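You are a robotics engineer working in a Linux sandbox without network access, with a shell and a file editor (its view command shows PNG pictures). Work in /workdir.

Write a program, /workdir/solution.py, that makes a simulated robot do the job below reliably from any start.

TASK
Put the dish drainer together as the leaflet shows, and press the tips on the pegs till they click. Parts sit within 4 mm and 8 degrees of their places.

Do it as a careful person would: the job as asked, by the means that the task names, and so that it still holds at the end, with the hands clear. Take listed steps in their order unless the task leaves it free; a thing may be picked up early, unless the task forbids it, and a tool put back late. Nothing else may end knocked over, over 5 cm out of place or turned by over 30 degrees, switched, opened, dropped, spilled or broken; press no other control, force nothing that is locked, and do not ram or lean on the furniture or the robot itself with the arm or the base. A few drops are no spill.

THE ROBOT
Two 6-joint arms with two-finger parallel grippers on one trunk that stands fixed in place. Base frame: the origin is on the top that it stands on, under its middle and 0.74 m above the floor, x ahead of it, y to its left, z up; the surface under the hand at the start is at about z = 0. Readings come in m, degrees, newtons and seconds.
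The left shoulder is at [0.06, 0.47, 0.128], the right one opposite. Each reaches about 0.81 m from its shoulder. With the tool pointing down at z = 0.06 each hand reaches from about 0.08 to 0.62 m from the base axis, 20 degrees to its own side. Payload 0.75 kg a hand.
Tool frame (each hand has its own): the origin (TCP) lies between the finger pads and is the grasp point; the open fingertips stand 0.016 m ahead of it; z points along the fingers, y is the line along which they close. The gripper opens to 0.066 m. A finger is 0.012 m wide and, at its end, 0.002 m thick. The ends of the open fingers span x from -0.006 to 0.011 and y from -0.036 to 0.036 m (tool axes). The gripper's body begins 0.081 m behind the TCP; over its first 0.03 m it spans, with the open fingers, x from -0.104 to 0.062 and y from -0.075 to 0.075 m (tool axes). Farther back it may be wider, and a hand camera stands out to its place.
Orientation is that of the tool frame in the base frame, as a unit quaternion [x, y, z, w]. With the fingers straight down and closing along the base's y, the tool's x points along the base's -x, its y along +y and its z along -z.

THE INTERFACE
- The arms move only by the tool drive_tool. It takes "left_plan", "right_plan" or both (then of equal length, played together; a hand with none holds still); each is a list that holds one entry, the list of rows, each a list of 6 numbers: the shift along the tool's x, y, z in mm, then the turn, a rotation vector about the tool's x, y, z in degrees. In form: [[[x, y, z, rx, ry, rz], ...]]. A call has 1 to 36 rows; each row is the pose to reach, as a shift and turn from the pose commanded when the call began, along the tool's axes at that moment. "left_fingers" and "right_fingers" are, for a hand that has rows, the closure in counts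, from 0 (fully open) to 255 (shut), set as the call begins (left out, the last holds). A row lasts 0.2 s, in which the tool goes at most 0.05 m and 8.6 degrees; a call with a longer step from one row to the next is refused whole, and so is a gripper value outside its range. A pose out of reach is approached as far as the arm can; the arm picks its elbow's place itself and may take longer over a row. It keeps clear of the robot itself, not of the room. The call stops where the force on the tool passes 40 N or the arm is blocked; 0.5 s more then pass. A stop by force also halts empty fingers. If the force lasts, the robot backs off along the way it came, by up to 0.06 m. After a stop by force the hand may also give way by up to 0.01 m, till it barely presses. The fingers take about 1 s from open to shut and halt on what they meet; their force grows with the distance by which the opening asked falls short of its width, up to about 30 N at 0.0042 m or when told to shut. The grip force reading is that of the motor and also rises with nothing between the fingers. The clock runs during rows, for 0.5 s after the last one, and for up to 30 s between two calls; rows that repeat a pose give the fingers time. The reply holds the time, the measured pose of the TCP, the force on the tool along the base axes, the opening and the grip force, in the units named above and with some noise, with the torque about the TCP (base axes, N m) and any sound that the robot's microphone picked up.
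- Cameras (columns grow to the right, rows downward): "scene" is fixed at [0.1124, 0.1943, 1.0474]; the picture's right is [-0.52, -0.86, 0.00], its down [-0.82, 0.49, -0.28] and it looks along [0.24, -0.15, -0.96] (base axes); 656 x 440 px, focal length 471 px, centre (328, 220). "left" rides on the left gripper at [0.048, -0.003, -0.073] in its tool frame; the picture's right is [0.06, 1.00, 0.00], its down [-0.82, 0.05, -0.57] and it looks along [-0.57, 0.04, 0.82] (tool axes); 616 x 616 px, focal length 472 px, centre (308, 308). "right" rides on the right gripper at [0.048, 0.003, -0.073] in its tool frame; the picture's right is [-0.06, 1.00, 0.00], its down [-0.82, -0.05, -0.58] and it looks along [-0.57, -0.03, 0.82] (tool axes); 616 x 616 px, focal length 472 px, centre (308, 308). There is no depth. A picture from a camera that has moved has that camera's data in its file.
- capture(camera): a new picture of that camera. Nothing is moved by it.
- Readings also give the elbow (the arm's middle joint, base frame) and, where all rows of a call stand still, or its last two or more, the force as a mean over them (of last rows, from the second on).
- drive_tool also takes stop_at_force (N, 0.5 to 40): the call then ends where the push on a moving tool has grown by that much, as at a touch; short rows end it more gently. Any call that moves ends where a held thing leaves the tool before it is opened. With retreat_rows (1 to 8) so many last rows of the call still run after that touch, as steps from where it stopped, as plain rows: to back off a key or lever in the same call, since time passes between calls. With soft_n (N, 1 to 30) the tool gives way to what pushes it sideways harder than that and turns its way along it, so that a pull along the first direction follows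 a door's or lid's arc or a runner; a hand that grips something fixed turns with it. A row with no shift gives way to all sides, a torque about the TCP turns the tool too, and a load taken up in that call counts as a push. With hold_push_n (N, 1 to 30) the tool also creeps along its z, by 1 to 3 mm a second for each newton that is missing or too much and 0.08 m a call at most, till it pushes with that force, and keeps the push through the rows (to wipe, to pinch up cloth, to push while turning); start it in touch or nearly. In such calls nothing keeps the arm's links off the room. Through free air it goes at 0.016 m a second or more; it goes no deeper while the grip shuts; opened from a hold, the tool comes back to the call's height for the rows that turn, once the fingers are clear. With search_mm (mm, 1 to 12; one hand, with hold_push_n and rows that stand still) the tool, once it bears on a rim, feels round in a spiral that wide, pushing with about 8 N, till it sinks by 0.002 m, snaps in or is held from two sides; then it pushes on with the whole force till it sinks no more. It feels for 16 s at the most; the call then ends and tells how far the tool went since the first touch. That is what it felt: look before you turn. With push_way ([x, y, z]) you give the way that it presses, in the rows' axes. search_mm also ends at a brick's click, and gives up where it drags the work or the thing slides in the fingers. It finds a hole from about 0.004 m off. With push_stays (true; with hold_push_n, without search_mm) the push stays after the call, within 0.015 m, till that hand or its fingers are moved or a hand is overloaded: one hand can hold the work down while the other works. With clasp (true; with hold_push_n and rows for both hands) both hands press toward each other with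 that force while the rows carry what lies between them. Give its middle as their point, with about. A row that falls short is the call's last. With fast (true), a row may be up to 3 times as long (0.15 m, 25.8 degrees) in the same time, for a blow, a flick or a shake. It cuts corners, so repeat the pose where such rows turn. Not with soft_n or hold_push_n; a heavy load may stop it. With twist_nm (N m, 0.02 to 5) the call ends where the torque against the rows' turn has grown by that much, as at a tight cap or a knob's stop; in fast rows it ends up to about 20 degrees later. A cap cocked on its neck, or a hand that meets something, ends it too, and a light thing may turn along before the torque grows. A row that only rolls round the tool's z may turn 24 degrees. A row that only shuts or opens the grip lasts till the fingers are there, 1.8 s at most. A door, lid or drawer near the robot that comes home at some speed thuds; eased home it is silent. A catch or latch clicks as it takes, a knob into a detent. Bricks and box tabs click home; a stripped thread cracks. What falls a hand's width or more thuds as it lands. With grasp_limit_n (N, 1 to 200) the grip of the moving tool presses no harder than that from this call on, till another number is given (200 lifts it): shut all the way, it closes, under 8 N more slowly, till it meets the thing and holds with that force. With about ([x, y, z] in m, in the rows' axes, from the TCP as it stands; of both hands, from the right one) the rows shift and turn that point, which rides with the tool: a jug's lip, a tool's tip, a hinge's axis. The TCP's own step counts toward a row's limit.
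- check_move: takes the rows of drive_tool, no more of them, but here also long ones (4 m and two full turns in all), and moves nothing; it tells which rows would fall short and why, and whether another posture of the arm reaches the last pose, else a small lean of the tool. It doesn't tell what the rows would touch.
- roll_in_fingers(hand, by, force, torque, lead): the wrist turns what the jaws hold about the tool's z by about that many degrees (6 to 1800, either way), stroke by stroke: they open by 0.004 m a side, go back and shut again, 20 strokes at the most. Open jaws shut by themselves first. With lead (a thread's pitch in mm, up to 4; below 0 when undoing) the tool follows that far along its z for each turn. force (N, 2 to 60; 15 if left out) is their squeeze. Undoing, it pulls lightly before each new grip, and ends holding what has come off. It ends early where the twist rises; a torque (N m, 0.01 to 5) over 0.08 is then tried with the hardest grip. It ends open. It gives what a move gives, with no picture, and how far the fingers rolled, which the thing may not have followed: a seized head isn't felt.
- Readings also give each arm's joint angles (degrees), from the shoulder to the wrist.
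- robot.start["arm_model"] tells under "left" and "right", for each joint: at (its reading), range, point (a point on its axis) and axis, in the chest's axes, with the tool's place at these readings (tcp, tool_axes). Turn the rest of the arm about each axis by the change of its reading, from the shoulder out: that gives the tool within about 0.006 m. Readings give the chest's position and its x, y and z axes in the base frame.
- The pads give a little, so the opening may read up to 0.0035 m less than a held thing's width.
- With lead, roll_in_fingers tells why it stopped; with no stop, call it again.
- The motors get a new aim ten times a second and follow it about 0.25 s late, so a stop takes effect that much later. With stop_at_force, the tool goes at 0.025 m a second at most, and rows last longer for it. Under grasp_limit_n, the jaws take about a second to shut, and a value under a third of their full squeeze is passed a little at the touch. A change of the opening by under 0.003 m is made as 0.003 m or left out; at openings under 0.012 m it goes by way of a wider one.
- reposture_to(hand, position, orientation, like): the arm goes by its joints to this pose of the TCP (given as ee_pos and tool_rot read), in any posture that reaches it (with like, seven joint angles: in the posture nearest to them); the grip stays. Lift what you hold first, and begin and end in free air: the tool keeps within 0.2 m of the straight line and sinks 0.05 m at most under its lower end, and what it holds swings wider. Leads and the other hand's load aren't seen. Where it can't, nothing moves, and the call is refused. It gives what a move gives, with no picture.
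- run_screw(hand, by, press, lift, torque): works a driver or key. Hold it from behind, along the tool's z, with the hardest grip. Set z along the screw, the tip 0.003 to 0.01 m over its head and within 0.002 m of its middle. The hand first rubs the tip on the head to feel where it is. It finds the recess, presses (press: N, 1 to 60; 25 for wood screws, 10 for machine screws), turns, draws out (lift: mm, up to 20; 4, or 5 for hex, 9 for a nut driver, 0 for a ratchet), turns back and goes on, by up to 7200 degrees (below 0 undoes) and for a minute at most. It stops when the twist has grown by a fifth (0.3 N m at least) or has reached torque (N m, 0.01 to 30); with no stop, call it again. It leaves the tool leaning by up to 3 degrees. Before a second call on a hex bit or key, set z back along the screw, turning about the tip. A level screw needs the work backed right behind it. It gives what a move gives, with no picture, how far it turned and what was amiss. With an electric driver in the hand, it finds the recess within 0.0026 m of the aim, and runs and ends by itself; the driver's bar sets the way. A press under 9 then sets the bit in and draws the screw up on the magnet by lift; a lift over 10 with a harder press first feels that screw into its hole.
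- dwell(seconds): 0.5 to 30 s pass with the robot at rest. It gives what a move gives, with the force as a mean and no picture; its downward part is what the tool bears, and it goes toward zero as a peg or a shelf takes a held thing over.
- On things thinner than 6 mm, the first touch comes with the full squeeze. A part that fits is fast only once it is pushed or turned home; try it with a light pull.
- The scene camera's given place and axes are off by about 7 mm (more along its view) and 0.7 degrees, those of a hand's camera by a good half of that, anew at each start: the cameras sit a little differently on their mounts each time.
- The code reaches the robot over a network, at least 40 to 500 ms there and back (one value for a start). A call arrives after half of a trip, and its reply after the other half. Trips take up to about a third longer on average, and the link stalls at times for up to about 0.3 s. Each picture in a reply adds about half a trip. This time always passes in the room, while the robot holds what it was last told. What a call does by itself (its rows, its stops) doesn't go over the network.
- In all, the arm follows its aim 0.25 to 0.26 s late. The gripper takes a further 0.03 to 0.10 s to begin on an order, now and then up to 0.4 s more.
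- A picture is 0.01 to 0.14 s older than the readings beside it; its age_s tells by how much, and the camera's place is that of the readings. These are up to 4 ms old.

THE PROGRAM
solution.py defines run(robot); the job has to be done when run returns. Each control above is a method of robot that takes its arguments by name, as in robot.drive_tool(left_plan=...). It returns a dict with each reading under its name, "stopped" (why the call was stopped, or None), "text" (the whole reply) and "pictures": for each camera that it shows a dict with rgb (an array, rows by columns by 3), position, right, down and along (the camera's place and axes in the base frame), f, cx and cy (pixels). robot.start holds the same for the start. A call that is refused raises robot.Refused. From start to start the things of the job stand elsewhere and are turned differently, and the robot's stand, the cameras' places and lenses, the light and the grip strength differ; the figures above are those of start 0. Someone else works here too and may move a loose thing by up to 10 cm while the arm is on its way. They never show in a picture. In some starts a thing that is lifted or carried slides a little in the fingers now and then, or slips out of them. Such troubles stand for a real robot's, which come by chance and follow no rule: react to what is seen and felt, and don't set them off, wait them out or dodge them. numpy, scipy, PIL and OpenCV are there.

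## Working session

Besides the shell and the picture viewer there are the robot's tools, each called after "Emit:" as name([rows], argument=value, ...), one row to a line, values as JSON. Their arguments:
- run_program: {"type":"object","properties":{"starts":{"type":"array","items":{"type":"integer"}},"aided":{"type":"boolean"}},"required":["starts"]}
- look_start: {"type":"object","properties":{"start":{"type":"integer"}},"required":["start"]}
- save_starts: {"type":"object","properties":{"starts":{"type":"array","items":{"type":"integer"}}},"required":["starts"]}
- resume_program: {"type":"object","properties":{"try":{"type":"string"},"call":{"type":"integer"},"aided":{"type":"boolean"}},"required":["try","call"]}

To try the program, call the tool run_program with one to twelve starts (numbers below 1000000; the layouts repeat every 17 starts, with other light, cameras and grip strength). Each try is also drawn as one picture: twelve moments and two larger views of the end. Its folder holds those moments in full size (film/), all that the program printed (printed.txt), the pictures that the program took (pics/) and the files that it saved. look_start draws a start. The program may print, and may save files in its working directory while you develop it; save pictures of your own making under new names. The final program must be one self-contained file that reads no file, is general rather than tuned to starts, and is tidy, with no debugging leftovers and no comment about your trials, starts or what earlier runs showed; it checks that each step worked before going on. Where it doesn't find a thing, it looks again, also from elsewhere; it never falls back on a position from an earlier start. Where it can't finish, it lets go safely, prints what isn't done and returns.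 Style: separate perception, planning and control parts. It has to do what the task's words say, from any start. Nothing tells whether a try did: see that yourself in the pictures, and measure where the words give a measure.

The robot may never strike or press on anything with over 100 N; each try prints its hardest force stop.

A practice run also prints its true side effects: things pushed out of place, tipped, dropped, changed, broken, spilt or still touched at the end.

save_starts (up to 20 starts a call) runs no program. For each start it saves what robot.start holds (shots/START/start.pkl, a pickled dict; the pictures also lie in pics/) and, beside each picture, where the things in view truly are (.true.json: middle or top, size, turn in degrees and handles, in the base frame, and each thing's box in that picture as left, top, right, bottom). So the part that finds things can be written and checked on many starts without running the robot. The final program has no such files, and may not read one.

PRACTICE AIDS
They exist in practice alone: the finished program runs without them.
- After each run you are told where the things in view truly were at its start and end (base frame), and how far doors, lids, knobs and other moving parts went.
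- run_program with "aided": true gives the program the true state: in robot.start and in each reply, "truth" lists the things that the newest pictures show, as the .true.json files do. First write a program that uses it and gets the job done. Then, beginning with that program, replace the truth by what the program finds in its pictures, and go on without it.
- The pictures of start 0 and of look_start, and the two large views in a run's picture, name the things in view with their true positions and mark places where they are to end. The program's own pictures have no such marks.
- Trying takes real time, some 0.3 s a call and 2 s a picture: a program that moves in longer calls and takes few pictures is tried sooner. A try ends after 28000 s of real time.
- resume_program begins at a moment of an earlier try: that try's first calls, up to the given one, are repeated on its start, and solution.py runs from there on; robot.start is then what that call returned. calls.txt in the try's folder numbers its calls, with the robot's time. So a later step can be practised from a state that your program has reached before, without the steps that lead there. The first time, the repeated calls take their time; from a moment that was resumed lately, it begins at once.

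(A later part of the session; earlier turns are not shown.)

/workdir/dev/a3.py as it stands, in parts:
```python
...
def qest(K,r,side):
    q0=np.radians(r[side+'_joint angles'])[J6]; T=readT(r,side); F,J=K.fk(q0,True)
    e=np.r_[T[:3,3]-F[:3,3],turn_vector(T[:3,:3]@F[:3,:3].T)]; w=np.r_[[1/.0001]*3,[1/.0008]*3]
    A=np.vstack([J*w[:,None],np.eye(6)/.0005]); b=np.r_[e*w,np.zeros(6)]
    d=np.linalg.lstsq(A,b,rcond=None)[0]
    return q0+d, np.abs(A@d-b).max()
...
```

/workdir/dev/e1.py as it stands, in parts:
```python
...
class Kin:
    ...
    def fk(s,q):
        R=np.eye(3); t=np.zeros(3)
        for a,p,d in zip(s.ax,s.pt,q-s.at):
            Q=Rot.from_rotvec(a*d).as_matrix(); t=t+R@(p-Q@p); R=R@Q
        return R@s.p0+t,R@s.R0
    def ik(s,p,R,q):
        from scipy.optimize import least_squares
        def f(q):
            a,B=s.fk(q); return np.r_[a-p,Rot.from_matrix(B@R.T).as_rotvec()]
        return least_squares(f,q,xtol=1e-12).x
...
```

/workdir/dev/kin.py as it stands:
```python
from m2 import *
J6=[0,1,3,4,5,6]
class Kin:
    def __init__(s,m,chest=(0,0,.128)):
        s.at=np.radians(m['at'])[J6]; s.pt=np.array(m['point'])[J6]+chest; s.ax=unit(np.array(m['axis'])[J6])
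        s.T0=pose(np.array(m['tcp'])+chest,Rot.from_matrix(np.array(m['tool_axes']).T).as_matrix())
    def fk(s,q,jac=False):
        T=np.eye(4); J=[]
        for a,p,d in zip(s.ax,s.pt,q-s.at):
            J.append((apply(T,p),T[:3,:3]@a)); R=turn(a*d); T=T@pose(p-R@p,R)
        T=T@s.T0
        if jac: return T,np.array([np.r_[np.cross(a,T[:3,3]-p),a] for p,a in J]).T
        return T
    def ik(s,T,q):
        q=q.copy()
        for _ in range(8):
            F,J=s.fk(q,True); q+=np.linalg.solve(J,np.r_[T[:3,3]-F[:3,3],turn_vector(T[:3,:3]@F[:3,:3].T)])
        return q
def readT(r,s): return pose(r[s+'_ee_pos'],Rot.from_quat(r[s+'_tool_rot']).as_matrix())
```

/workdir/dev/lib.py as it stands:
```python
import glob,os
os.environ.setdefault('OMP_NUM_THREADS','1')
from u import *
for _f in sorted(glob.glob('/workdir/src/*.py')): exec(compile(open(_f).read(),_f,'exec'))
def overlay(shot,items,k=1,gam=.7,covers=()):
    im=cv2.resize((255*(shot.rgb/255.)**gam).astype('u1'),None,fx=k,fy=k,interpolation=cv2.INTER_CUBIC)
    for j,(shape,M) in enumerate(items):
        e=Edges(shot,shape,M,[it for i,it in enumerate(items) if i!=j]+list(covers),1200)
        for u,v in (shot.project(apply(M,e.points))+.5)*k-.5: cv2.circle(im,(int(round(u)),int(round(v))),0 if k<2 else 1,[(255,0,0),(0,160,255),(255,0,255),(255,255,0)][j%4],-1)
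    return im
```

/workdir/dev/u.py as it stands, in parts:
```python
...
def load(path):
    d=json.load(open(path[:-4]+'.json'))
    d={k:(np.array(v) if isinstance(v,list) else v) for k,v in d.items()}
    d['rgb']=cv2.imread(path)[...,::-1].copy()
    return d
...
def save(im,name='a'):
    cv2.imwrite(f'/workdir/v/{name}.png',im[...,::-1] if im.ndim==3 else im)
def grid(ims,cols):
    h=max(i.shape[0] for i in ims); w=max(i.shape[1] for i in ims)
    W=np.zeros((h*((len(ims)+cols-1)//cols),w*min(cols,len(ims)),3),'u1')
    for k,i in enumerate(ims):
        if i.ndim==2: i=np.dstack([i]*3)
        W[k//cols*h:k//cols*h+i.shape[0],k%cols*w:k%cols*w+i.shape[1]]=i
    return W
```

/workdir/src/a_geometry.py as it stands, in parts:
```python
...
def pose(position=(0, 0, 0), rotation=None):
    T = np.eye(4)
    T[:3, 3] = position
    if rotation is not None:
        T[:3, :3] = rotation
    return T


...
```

```bash
cd /workdir/dev; cat > a4.py <<'EOF'
from a3 import *
am,LOG=pickle.load(open('../runs/007_start4/log.pkl','rb'))
K=Kin(am['left']); q0=None; E=[];TA=[]
for n,d in enumerate(LOG):
    if d['tag']=='grip': continue
    q,_=qest(K,d['r'],'left'); qc=K.ik(pose(d['cp'],d['cR']),q)
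    _,J=K.fk(q,True); tau=J.T@np.r_[d['r']['left_force'],d['r']['left_ft_torque']]
    E.append(np.degrees(q-qc)); TA.append(tau)
    if d['tag']=='settle' or n%2==0: print(d['tag'][-2:],d['r']['t'],np.round(np.degrees(q-qc),2),np.round(tau,1),d['r']['left_ee_pos'] if d['tag']=='settle' else '')
E=np.array(E);TA=np.array(TA)
for j in range(6):
    c=np.polyfit(TA[:,j],E[:,j],1); print(j,c,np.std(np.polyval(c,TA[:,j])-E[:,j]))
save(grid([d['pic']['rgb'][60:520,60:560][::-1,::-1] for d in LOG if d['tag']=='grip'],2))
EOF
python3 a4.py
```

```text
le 23.1 [-0.32 -0.97  1.36 -0.   -0.77 -0.64] [-0.1  1.   3.2 -0.   2.  -0.1] [0.3004, 0.0841, 0.1705]
le 24.2 [-0.29 -0.8   1.06 -0.02 -0.46 -0.22] [-0.6  1.4  3.7 -0.2  2.1 -0.1] [0.3004, 0.0839, 0.1708]
le 25.3 [-0.28 -0.8   1.04 -0.02 -0.47 -0.21] [-0.3  1.   3.2 -0.1  2.  -0.1] [0.3004, 0.0837, 0.1709]
le 26.4 [-0.29 -0.76  0.97 -0.02 -0.46 -0.22] [-0.2  0.7  2.8 -0.1  1.8 -0.1] [0.3006, 0.0836, 0.1709]
le 27.5 [-0.28 -0.74  0.94 -0.03 -0.44 -0.24] [-0.6  0.8  2.8 -0.2  1.7 -0.1] [0.3006, 0.0835, 0.171]
le 28.6 [-0.28 -0.73  0.93 -0.03 -0.45 -0.24] [-0.2  0.7  2.6 -0.1  1.6 -0.1] [0.3006, 0.0834, 0.171]
le 29.6 [-0.28 -0.73  0.91  0.   -0.47 -0.24] [-0.4  0.7  2.4 -0.2  1.5 -0.1] [0.3006, 0.0832, 0.1711]
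le 30.7 [-0.27 -0.71  0.85  0.   -0.45 -0.24] [-0.2  0.5  2.2 -0.1  1.5 -0.1] [0.3006, 0.0831, 0.1712]
le 31.8 [-0.28 -0.72  0.85 -0.   -0.45 -0.24] [-0.6  0.5  2.  -0.3  1.3 -0.1] [0.3007, 0.0831, 0.1713]
p1 33.5 [-0.35 -0.83  0.62 -0.03 -0.44 -0.33] [-0.6 -0.8  0.8 -0.4  1.1 -0.1] 
p1 35.1 [-0.36 -0.6   0.34 -0.11 -0.14 -0.34] [-0.9  0.1  2.  -0.5  1.7 -0.1] 
p1 36.7 [-0.36 -0.58  0.13 -0.1  -0.19 -0.34] [-0.2 -0.3  0.8 -0.2  0.7 -0.1] 
p1 38.3 [-0.31 -0.51 -0.06 -0.22 -0.18 -0.33] [-0.2 -0.8 -0.1 -0.2  0.4 -0.2] 
p1 39.9 [-0.22 -0.54 -0.17 -0.33 -0.26 -0.23] [-0.2 -1.3 -0.9 -0.2  0.  -0.1] 
p1 41.5 [-0.19 -0.49 -0.18 -0.4  -0.07 -0.34] [-0.3 -0.7  0.1 -0.2  0.4 -0.1] 
p1 43.1 [-0.2  -0.48 -0.35 -0.02 -0.04 -0.35] [-0.4 -0.9 -0.5 -0.2  0.1 -0.1] 
p1 44.7 [-0.21 -0.26 -0.41 -0.13  0.23 -0.35] [ 0.3 -0.   1.4  0.   1.1 -0.1] 
p1 46.3 [-0.21 -0.44 -0.45 -0.2   0.07 -0.43] [-0.2 -0.9 -0.4 -0.2  0.  -0.1] 
p1 47.9 [-0.2  -0.6  -0.39 -0.22 -0.2  -0.46] [-0.1 -1.4 -1.3 -0.2 -0.3 -0.2] 
p1 49.5 [-0.11 -0.57 -0.38 -0.33 -0.14 -0.44] [-0.2 -1.9 -1.6 -0.2 -0.2 -0.1] 
p1 51.1 [-0.12 -0.39 -0.23 -0.23 -0.12 -0.13] [ 0.3 -0.3  0.7 -0.   0.6 -0.1] 
p1 52.7 [-0.09 -0.33 -0.43 -0.31 -0.13 -0.24] [-0.6 -0.9 -1.2 -0.4 -0.3 -0.1] 
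p1 54.4 [-0.17 -0.48 -0.53 -0.29 -0.14 -0.34] [-0.  -1.3 -0.8 -0.1  0.  -0.1] 
p1 56.0 [-0.16 -0.32 -0.48 -0.41  0.03 -0.44] [ 0.1 -1.4 -0.5  0.   0.4 -0.1] 
p1 57.7 [-0.19 -0.5  -0.24 -0.4  -0.24 -0.32] [-0.6 -0.7 -0.4 -0.4 -0.1 -0.1] 
-1 59.5 [-0.07 -0.02 -0.07 -0.03  0.35  0.06] [ 0.1  1.1  2.3 -0.   1.3 -0. ] 
-1 61.1 [ 0.03  0.16  0.11 -0.02 -0.06  0.13] [0.1 0.8 1.3 0.1 0.6 0. ] 
-1 62.7 [0.15 0.38 0.02 0.05 0.21 0.24] [0.  1.5 2.5 0.  1.1 0. ] 
-1 64.3 [0.21 0.55 0.11 0.15 0.12 0.37] [-0.1  0.5 -0.2  0.  -0.4  0.1] 
-1 65.9 [ 0.21  0.72  0.07 -0.19  0.17  0.28] [-0.2  1.2  0.5  0.  -0.2  0.2] 
-1 67.5 [ 0.3   0.77  0.13 -0.04 -0.07  0.34] [ 0.3  0.4 -1.6  0.1 -1.3  0.1] 
-1 69.1 [0.22 0.97 0.03 0.1  0.35 0.28] [0.3 2.3 2.1 0.1 0.4 0.1] 
-1 70.7 [ 0.33  0.95 -0.06 -0.1   0.35  0.36] [0.6 1.5 1.7 0.3 0.4 0.1] 
-1 72.3 [ 0.28  1.02  0.1  -0.    0.09  0.27] [ 0.1  1.9  0.9  0.1 -0.4  0.2] 
-1 73.9 [0.18 0.96 0.01 0.18 0.32 0.18] [0.2 2.1 1.8 0.1 0.3 0.2] 
-1 75.5 [ 0.29  0.8   0.21 -0.1   0.11  0.29] [ 0.5  2.   0.9  0.3 -0.4  0.1] 
-1 77.1 [0.22 0.92 0.35 0.08 0.15 0.28] [ 0.1  1.8  0.8  0.  -0.2  0.1] 
-1 78.7 [ 0.31  0.87  0.45 -0.12  0.04  0.34] [ 0.5  1.8  1.1  0.3 -0.2  0.1] 
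-1 80.3 [0.19 0.88 0.12 0.07 0.33 0.27] [0.3 2.  1.9 0.1 0.4 0.1] 
-1 81.9 [ 0.31  0.78  0.31 -0.11 -0.05  0.38] [ 0.2  1.1 -0.2  0.2 -0.8  0.1] 
-1 83.5 [0.15 0.88 0.25 0.09 0.16 0.27] [0.4 1.7 1.3 0.2 0.1 0.1] 
0 [ 0.4565 -0.0088] 0.1786479452629132
1 [ 0.3896 -0.1346] 0.47202468220987415
2 [ 0.1963 -0.0227] 0.33269165248401444
3 [ 0.3298 -0.095 ] 0.14269586360293765
4 [-0.0862 -0.0322] 0.2361321763569921
5 [ 2.5905 -0.0006] 0.1355649636575543
```

View /workdir/v/a.png

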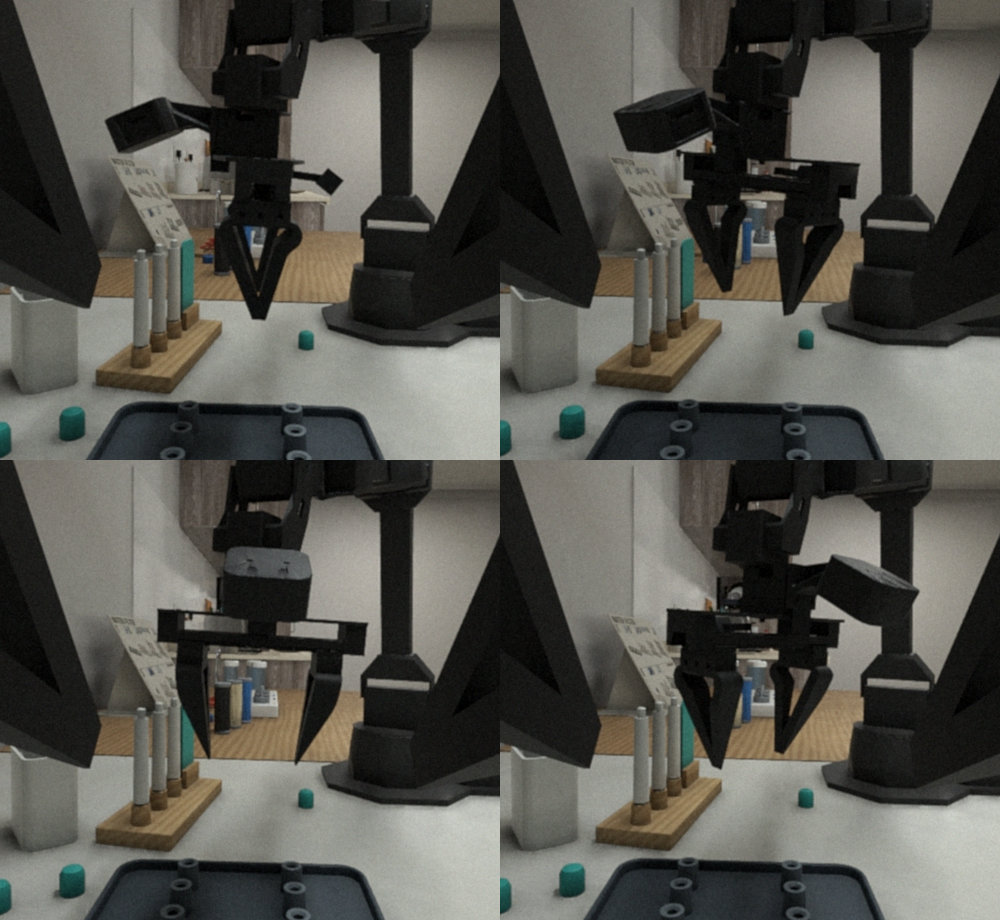

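```bash
cd /workdir; ls; ls src dev runs; wc -l src/*.py dev/*.py
```

```text
dev
pics
runs
shots
solution.py
src
start0
v
dev:
a1.py
a2.py
a3.py
a4.py
b0.pkl
b1.pkl
b2.pkl
b3.pkl
b4.pkl
cal.pkl
e1.py
kin.py
lib.py
m1.py
m2.py
m3.py
m4.py
m5.py
m6.py
m7.py
m8.py
meas.py
mont.py
shapes0.py
u.py
xlib.py

runs:
002_start0
003_start0
004_start0
005_start0
006_start0
006_start4
006_start7
007_start4

src:
a_geometry.py
b_shapes.py
c_vision.py
   83 src/a_geometry.py
  202 src/b_shapes.py
  197 src/c_vision.py
   20 dev/a1.py
   20 dev/a2.py
   37 dev/a3.py
   13 dev/a4.py
   37 dev/e1.py
   19 dev/kin.py
   10 dev/lib.py
   13 dev/m1.py
   30 dev/m2.py
   18 dev/m3.py
   17 dev/m4.py
    9 dev/m5.py
   22 dev/m6.py
   13 dev/m7.py
   13 dev/m8.py
  122 dev/meas.py
   16 dev/mont.py
   85 dev/shapes0.py
   28 dev/u.py
   32 dev/xlib.py
 1056 total
```

```bash
cd /workdir; cat src/a_geometry.py src/b_shapes.py
```

```text
import copy

import numpy as np
import cv2
from scipy.spatial.transform import Rotation

MM = 0.001
UP = np.array([0.0, 0.0, 1.0])


# ======================================================================================
# Geometry: poses are 4 x 4 matrices; small motions are (shift, rotation vector).
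# ======================================================================================

def pose(position=(0, 0, 0), rotation=None):
    T = np.eye(4)
    T[:3, 3] = position
    if rotation is not None:
        T[:3, :3] = rotation
    return T


def turn(vector):
    return cv2.Rodrigues(np.asarray(vector, float))[0]


def turn_vector(R):
    return Rotation.from_matrix(R[:3, :3]).as_rotvec()


def spin(axis, degrees):
    return pose(rotation=turn(np.eye(3)['xyz'.index(axis)] * np.radians(degrees)))


def upright(x, y, yaw=0.0, z=0.0):
    return pose((x, y, z)) @ spin('z', yaw)


def yaw_of(T):
    return np.degrees(np.arctan2(T[1, 0], T[0, 0]))


def lean_of(T):
    return np.degrees(np.arccos(np.clip(T[2, 2], -1, 1)))


def inverse(T):
    return pose(-T[:3, :3].T @ T[:3, 3], T[:3, :3].T)


def apply(T, points):
    return np.asarray(points) @ T[:3, :3].T + T[:3, 3]


def motion(step):
    return pose(step[:3], turn(step[3:]))


def step_of(T):
    return np.r_[T[:3, 3], turn_vector(T)]


def cross_matrix(v):
    return np.array([[0, -v[2], v[1]], [v[2], 0, -v[0]], [-v[1], v[0], 0]])


def adjoint(T):
    """Carries a small motion given in T's own frame into the frame that T is given in."""
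    A = np.zeros((6, 6))
    A[:3, :3] = A[3:, 3:] = T[:3, :3]
    A[:3, 3:] = cross_matrix(T[:3, 3]) @ T[:3, :3]
    return A


def unit(v):
    v = np.asarray(v, float)
    return v / np.maximum(np.linalg.norm(v, axis=-1, keepdims=True), 1e-12)


def spread(shift_mm, turn_degrees):
    """Covariance of a pose from its standard deviations."""
    sigma = np.r_[np.broadcast_to(shift_mm, 3) * MM, np.radians(np.broadcast_to(turn_degrees, 3))]
    return np.diag(sigma ** 2)


# ======================================================================================
# Shapes: the parts as lofted surfaces (sizes in mm), with their edges and what they hide.
# ======================================================================================

# How a surface differs from what lies behind it: a direction in RGB for faces that look up,
# one for walls, and the weight of a plain step in brightness of either sign.
GREY = np.ones(3) / 3
TEAL_HUE = np.array([-0.9, 0.5, 0.4])
WOOD_HUE = np.array([0.7, 0.0, -0.7])
LOOKS = {
    'plain': (0 * GREY, 0 * GREY, 1.0),
    'dark': (-0.8 * GREY, -0.8 * GREY, 0.2),
    'boss': (0.7 * GREY, -0.7 * GREY, 0.3),
    'teal': (TEAL_HUE, TEAL_HUE, 0.1),
    'wood': (WOOD_HUE, WOOD_HUE, 0.5),
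}


def circle(radius, z, centre=(0, 0), n=28):
    a = np.linspace(0, 2 * np.pi, n, endpoint=False)
    return np.c_[centre[0] + radius * np.cos(a), centre[1] + radius * np.sin(a), np.full(n, z)]


def rounded(length, width, radius, z, centre=(0, 0), n=7):
    corners = []
    for k, (sx, sy) in enumerate(((1, 1), (-1, 1), (-1, -1), (1, -1))):
        a = (k + (np.linspace(0, 1, n) if n > 1 else np.array([0.5]))) * np.pi / 2
        corners.append(np.c_[centre[0] + sx * (length / 2 - radius) + radius * np.cos(a),
                             centre[1] + sy * (width / 2 - radius) + radius * np.sin(a), np.full(n, z)])
    return np.vstack(corners)


class Loft:
    """A surface through closed rings that run anticlockwise about the way from one ring to the next."""

    def __init__(self, rings, look='plain', pitch=2.0):
        V = np.array(rings, float) * MM
        W = np.roll(V, -1, 1)
        quads = np.stack([V[:-1], W[:-1], W[1:], V[1:]], 2)
        normals = unit(np.cross(quads[:, :, 2] - quads[:, :, 0], quads[:, :, 3] - quads[:, :, 1]))
        self.vertices, self.quads, self.normals = V.reshape(-1, 3), quads.reshape(-1, 4, 3), normals.reshape(-1, 3)
        start = np.vstack([V[1:-1].reshape(-1, 3), V[:-1].reshape(-1, 3)])
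        way = np.vstack([W[1:-1].reshape(-1, 3), V[1:].reshape(-1, 3)]) - start
        left = np.vstack([normals[1:].reshape(-1, 3), np.roll(normals, 1, 1).reshape(-1, 3)])
        right = np.vstack([normals[:-1].reshape(-1, 3), self.normals])
        length = np.linalg.norm(way, axis=1)
        count = np.where(length > 1e-4, np.maximum(1, np.round(length / (pitch * MM))), 0).astype(int)
        i = np.repeat(np.arange(len(way)), count)
        share = (np.arange(len(i)) - np.repeat(np.cumsum(count) - count, count) + 0.5) / count[i]
        self.points, self.tangents = start[i] + share[:, None] * way[i], unit(way[i])
        self.left, self.right, self.span = left[i], right[i], length[i] / count[i]
        self.sharp = (self.left * self.right).sum(1) < np.cos(np.radians(25))
        self.convex = (np.cross(self.left, self.right) * self.tangents).sum(1) > 0
        self.top_hue, self.wall_hue, self.unsigned = (np.repeat([v], len(i), 0) for v in LOOKS[look])

    def hides(self, M, Q):
        """Which of the points Q lie behind this surface, posed by M; all in a camera's frame."""
        V = apply(M, self.vertices)
        near = np.full(len(Q), V[:, 2].max() > 0.005)
        if V[:, 2].min() > 0.005:
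            rays, bounds = Q[:, :2] / Q[:, 2:], V[:, :2] / V[:, 2:]
            near &= ((rays >= bounds.min(0)) & (rays <= bounds.max(0))).all(1)
        if near.any():
            C, n = apply(M, self.quads), self.normals @ M[:3, :3].T
            depth = (C[:, 0] * n).sum(1)
            C, n, depth = C[depth < -1e-9], n[depth < -1e-9], depth[depth < -1e-9]
            q = Q[near] - 1.2 * MM * unit(Q[near])
            hit = q @ n.T < depth
            for k in range(4):
                hit &= q @ np.cross(C[:, k], C[:, (k + 1) % 4]).T <= 1e-15
            near[near] = hit.any(1)
        return near


class Shape:
    def __init__(self, *lofts):
        self.lofts = lofts
        for name in 'vertices points tangents left right span sharp convex top_hue wall_hue unsigned'.split():
            setattr(self, name, np.concatenate([getattr(loft, name) for loft in lofts]))
        self.middle = (self.vertices.min(0) + self.vertices.max(0)) / 2

    def hides(self, M, Q):
        hidden = np.zeros(len(Q), bool)
        for loft in self.lofts:
            hidden |= loft.hides(M, Q)
        return hidden

    def edges(self, M, up):
        """The outline and crease samples that face a camera, and how each should look.

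        M takes the shape into the camera's frame; up is given in that frame."""
        ray = unit(inverse(M)[:3, 3] - self.points)
        a, b = (ray * self.left).sum(1), (ray * self.right).sum(1)
        outline = (a * b < 0) & self.convex
        i = np.flatnonzero(outline | (self.sharp & (a > 0.06) & (b > 0.06)))
        up = M[:3, :3].T @ up
        lit_left, lit_right, left_shows = self.left[i] @ up, self.right[i] @ up, a[i] > 0
        on_top = np.where(left_shows, lit_left, lit_right) > 0.5
        hue = np.where(on_top[:, None], self.top_hue[i], self.wall_hue[i]) * np.where(left_shows, -1, 1)[:, None]
        shading = np.sign(lit_right - lit_left) * (np.abs(lit_right - lit_left) > 0.25)
        hue = np.where(outline[i, None], hue, 0.65 * shading[:, None] * GREY)
        return i, hue, np.where(outline[i], self.unsigned[i], 1 - 0.65 * np.abs(shading))


def lathe(profile, centre=(0, 0), look='plain', pitch=2.0):
    return Loft([circle(radius, z, centre) for radius, z in profile], look, pitch)


def walls(profile, length, width, radius, centre=(0, 0), look='plain', pitch=2.0):
    """A rounded rectangle drawn through (inset, z) steps; an inset of None closes the face."""
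    n = 7 if radius else 1
    return Loft([rounded(0, 0, 0, z, centre, n) if inset is None else
                 rounded(length - 2 * inset, width - 2 * inset, max(radius - inset, 0) if radius else 0, z, centre, n)
                 for inset, z in profile], look, pitch)


HOOP_SOCKETS = [-125.0, -92.0, -59.0, -26.0]
HOOP_HALF_SPAN = 40.0
PEG_SOCKETS = [(30.0, 50.0), (30.0, -50.0), (110.0, -55.0)]
CUP_FRAME = (104.0, 38.0)
FLOOR_Z, SOCKET_Z, FRAME_Z = 14.0, 34.0, 28.0
HOLDER_Z, HOLDER_SOCKET_Z = 18.0, 42.0
HOLDER_HOOPS = [('low hoop', -60.0), ('tall hoop', -20.0), ('low hoop', 20.0), ('tall hoop', 60.0)]
HOLDER_PEGS = [-75.0, -30.0, 15.0]
HOLDER_DIVIDER = 64.0


def base_shape():
    rim = [(None, 0), (2, 0), (0, 2), (0, 21), (1, 22), (3.3, 22), (5, FLOOR_Z), (None, FLOOR_Z)]

    def socket(outer, mouth, bore, centre):
        return lathe([(outer + 0.2, FLOOR_Z), (outer, FLOOR_Z), (outer, SOCKET_Z), (mouth, SOCKET_Z),
                      (bore, SOCKET_Z - 1.6), (bore, FLOOR_Z)], centre, 'boss')
    frame = [(-0.2, FLOOR_Z), (0, FLOOR_Z), (0, FRAME_Z), (2, FRAME_Z), (3.8, FRAME_Z - 2.1), (3.8, FLOOR_Z)]
    return Shape(walls(rim, 310, 200, 20, look='dark', pitch=4),
                 *[socket(7.65, 5.0, 3.43, (x, s * HOOP_HALF_SPAN)) for x in HOOP_SOCKETS for s in (1, -1)],
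                 *[socket(9.55, 6.92, 5.35, centre) for centre in PEG_SOCKETS],
                 walls(frame, 63, 89, 14.6, CUP_FRAME, 'boss'))


def board(length, width):
    return walls([(None, 0), (0, 0), (0, HOLDER_Z), (None, HOLDER_Z)], length, width, 0, look='wood', pitch=3)


def holder_socket(foot, top, mouth, centre):
    return lathe([(foot + 0.2, HOLDER_Z), (foot, HOLDER_Z), (top, HOLDER_SOCKET_Z), (mouth, HOLDER_SOCKET_Z),
                  (mouth - 1.5, HOLDER_SOCKET_Z - 1.6), (mouth - 1.5, HOLDER_Z)], centre)


def hoop_holder_shape():
    return Shape(board(170, 120), *[holder_socket(8.3, 7.4, 4.9, (x, s * HOOP_HALF_SPAN))
                                    for _, x in HOLDER_HOOPS for s in (1, -1)])


def peg_holder_shape():
    cheek = [(-0.2, HOLDER_Z), (0, HOLDER_Z), (0, HOLDER_SOCKET_Z), (None, HOLDER_SOCKET_Z)]
    return Shape(board(190, 80), *[holder_socket(10.3, 9.3, 6.9, (x, 0)) for x in HOLDER_PEGS],
                 *[walls(cheek, 52, 5.2, 0, (HOLDER_DIVIDER, s * 5.7)) for s in (1, -1)])


def hoop_path(height, radius=3.0, bend=18.0):
    """The wire's middle line as (y, z) with its direction."""
    path = [((HOOP_HALF_SPAN, 0.0), (0, 1))]
    for middle, first in ((HOOP_HALF_SPAN - bend, 0), (bend - HOOP_HALF_SPAN, 90)):
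        for a in np.radians(first + np.linspace(0, 90, 8)):
            path.append(((middle + bend * np.cos(a), height - radius - bend + bend * np.sin(a)),
                         (-np.sin(a), np.cos(a))))
    return path + [((-HOOP_HALF_SPAN, 0.0), (0, -1))]


def hoop_shape(height):
    path = hoop_path(height)
    a = np.linspace(0, 2 * np.pi, 16, endpoint=False)[:, None]
    radii = [0] + [3.02] * len(path) + [0]
    return Shape(Loft([np.array([0, y, z]) + r * (np.cos(a) * [1, 0, 0] + np.sin(a) * [0, dz, -dy])
                       for ((y, z), (dy, dz)), r in zip(path[:1] + path + path[-1:], radii)]))


def peg_shape():
    return Shape(lathe([(0, 0), (4, 0), (5, 1), (5, 24), (7.5, 24), (7.5, 108), (4, 108), (4, 117), (3, 118), (0, 118)]))


def tip_shape():
    return Shape(lathe([(0, 10), (4.3, 10), (4.3, 0), (10, 0), (10, 17.5), (8, 22), (0, 22)], look='teal', pitch=1.5))


def cup_shape():
    ribs = [walls([(0, 3), (0, 86), (None, 86)], 4, 3, 0, (sx * 21, sy * 4), pitch=4) for sx in (1, -1) for sy in (1, -1)]
    return Shape(walls([(None, 0), (0, 0), (0, 89), (3, 89), (3, 3), (None, 3)], 52, 80, 10), *ribs)


def divider_shape():
    face = rounded(44.5, 112, 11, 0)
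    return Shape(Loft([np.c_[k * face[:, 0], np.full(len(face), y), k * face[:, 1] + 56]
                       for k, y in ((0, 2), (1, 2), (1, -2), (0, -2))], 'teal'))


SHAPES = {'base': base_shape(), 'hoop holder': hoop_holder_shape(), 'peg holder': peg_holder_shape(),
          'tall hoop': hoop_shape(108), 'low hoop': hoop_shape(71), 'peg': peg_shape(), 'tip': tip_shape(),
          'cup': cup_shape(), 'divider': divider_shape()}
```

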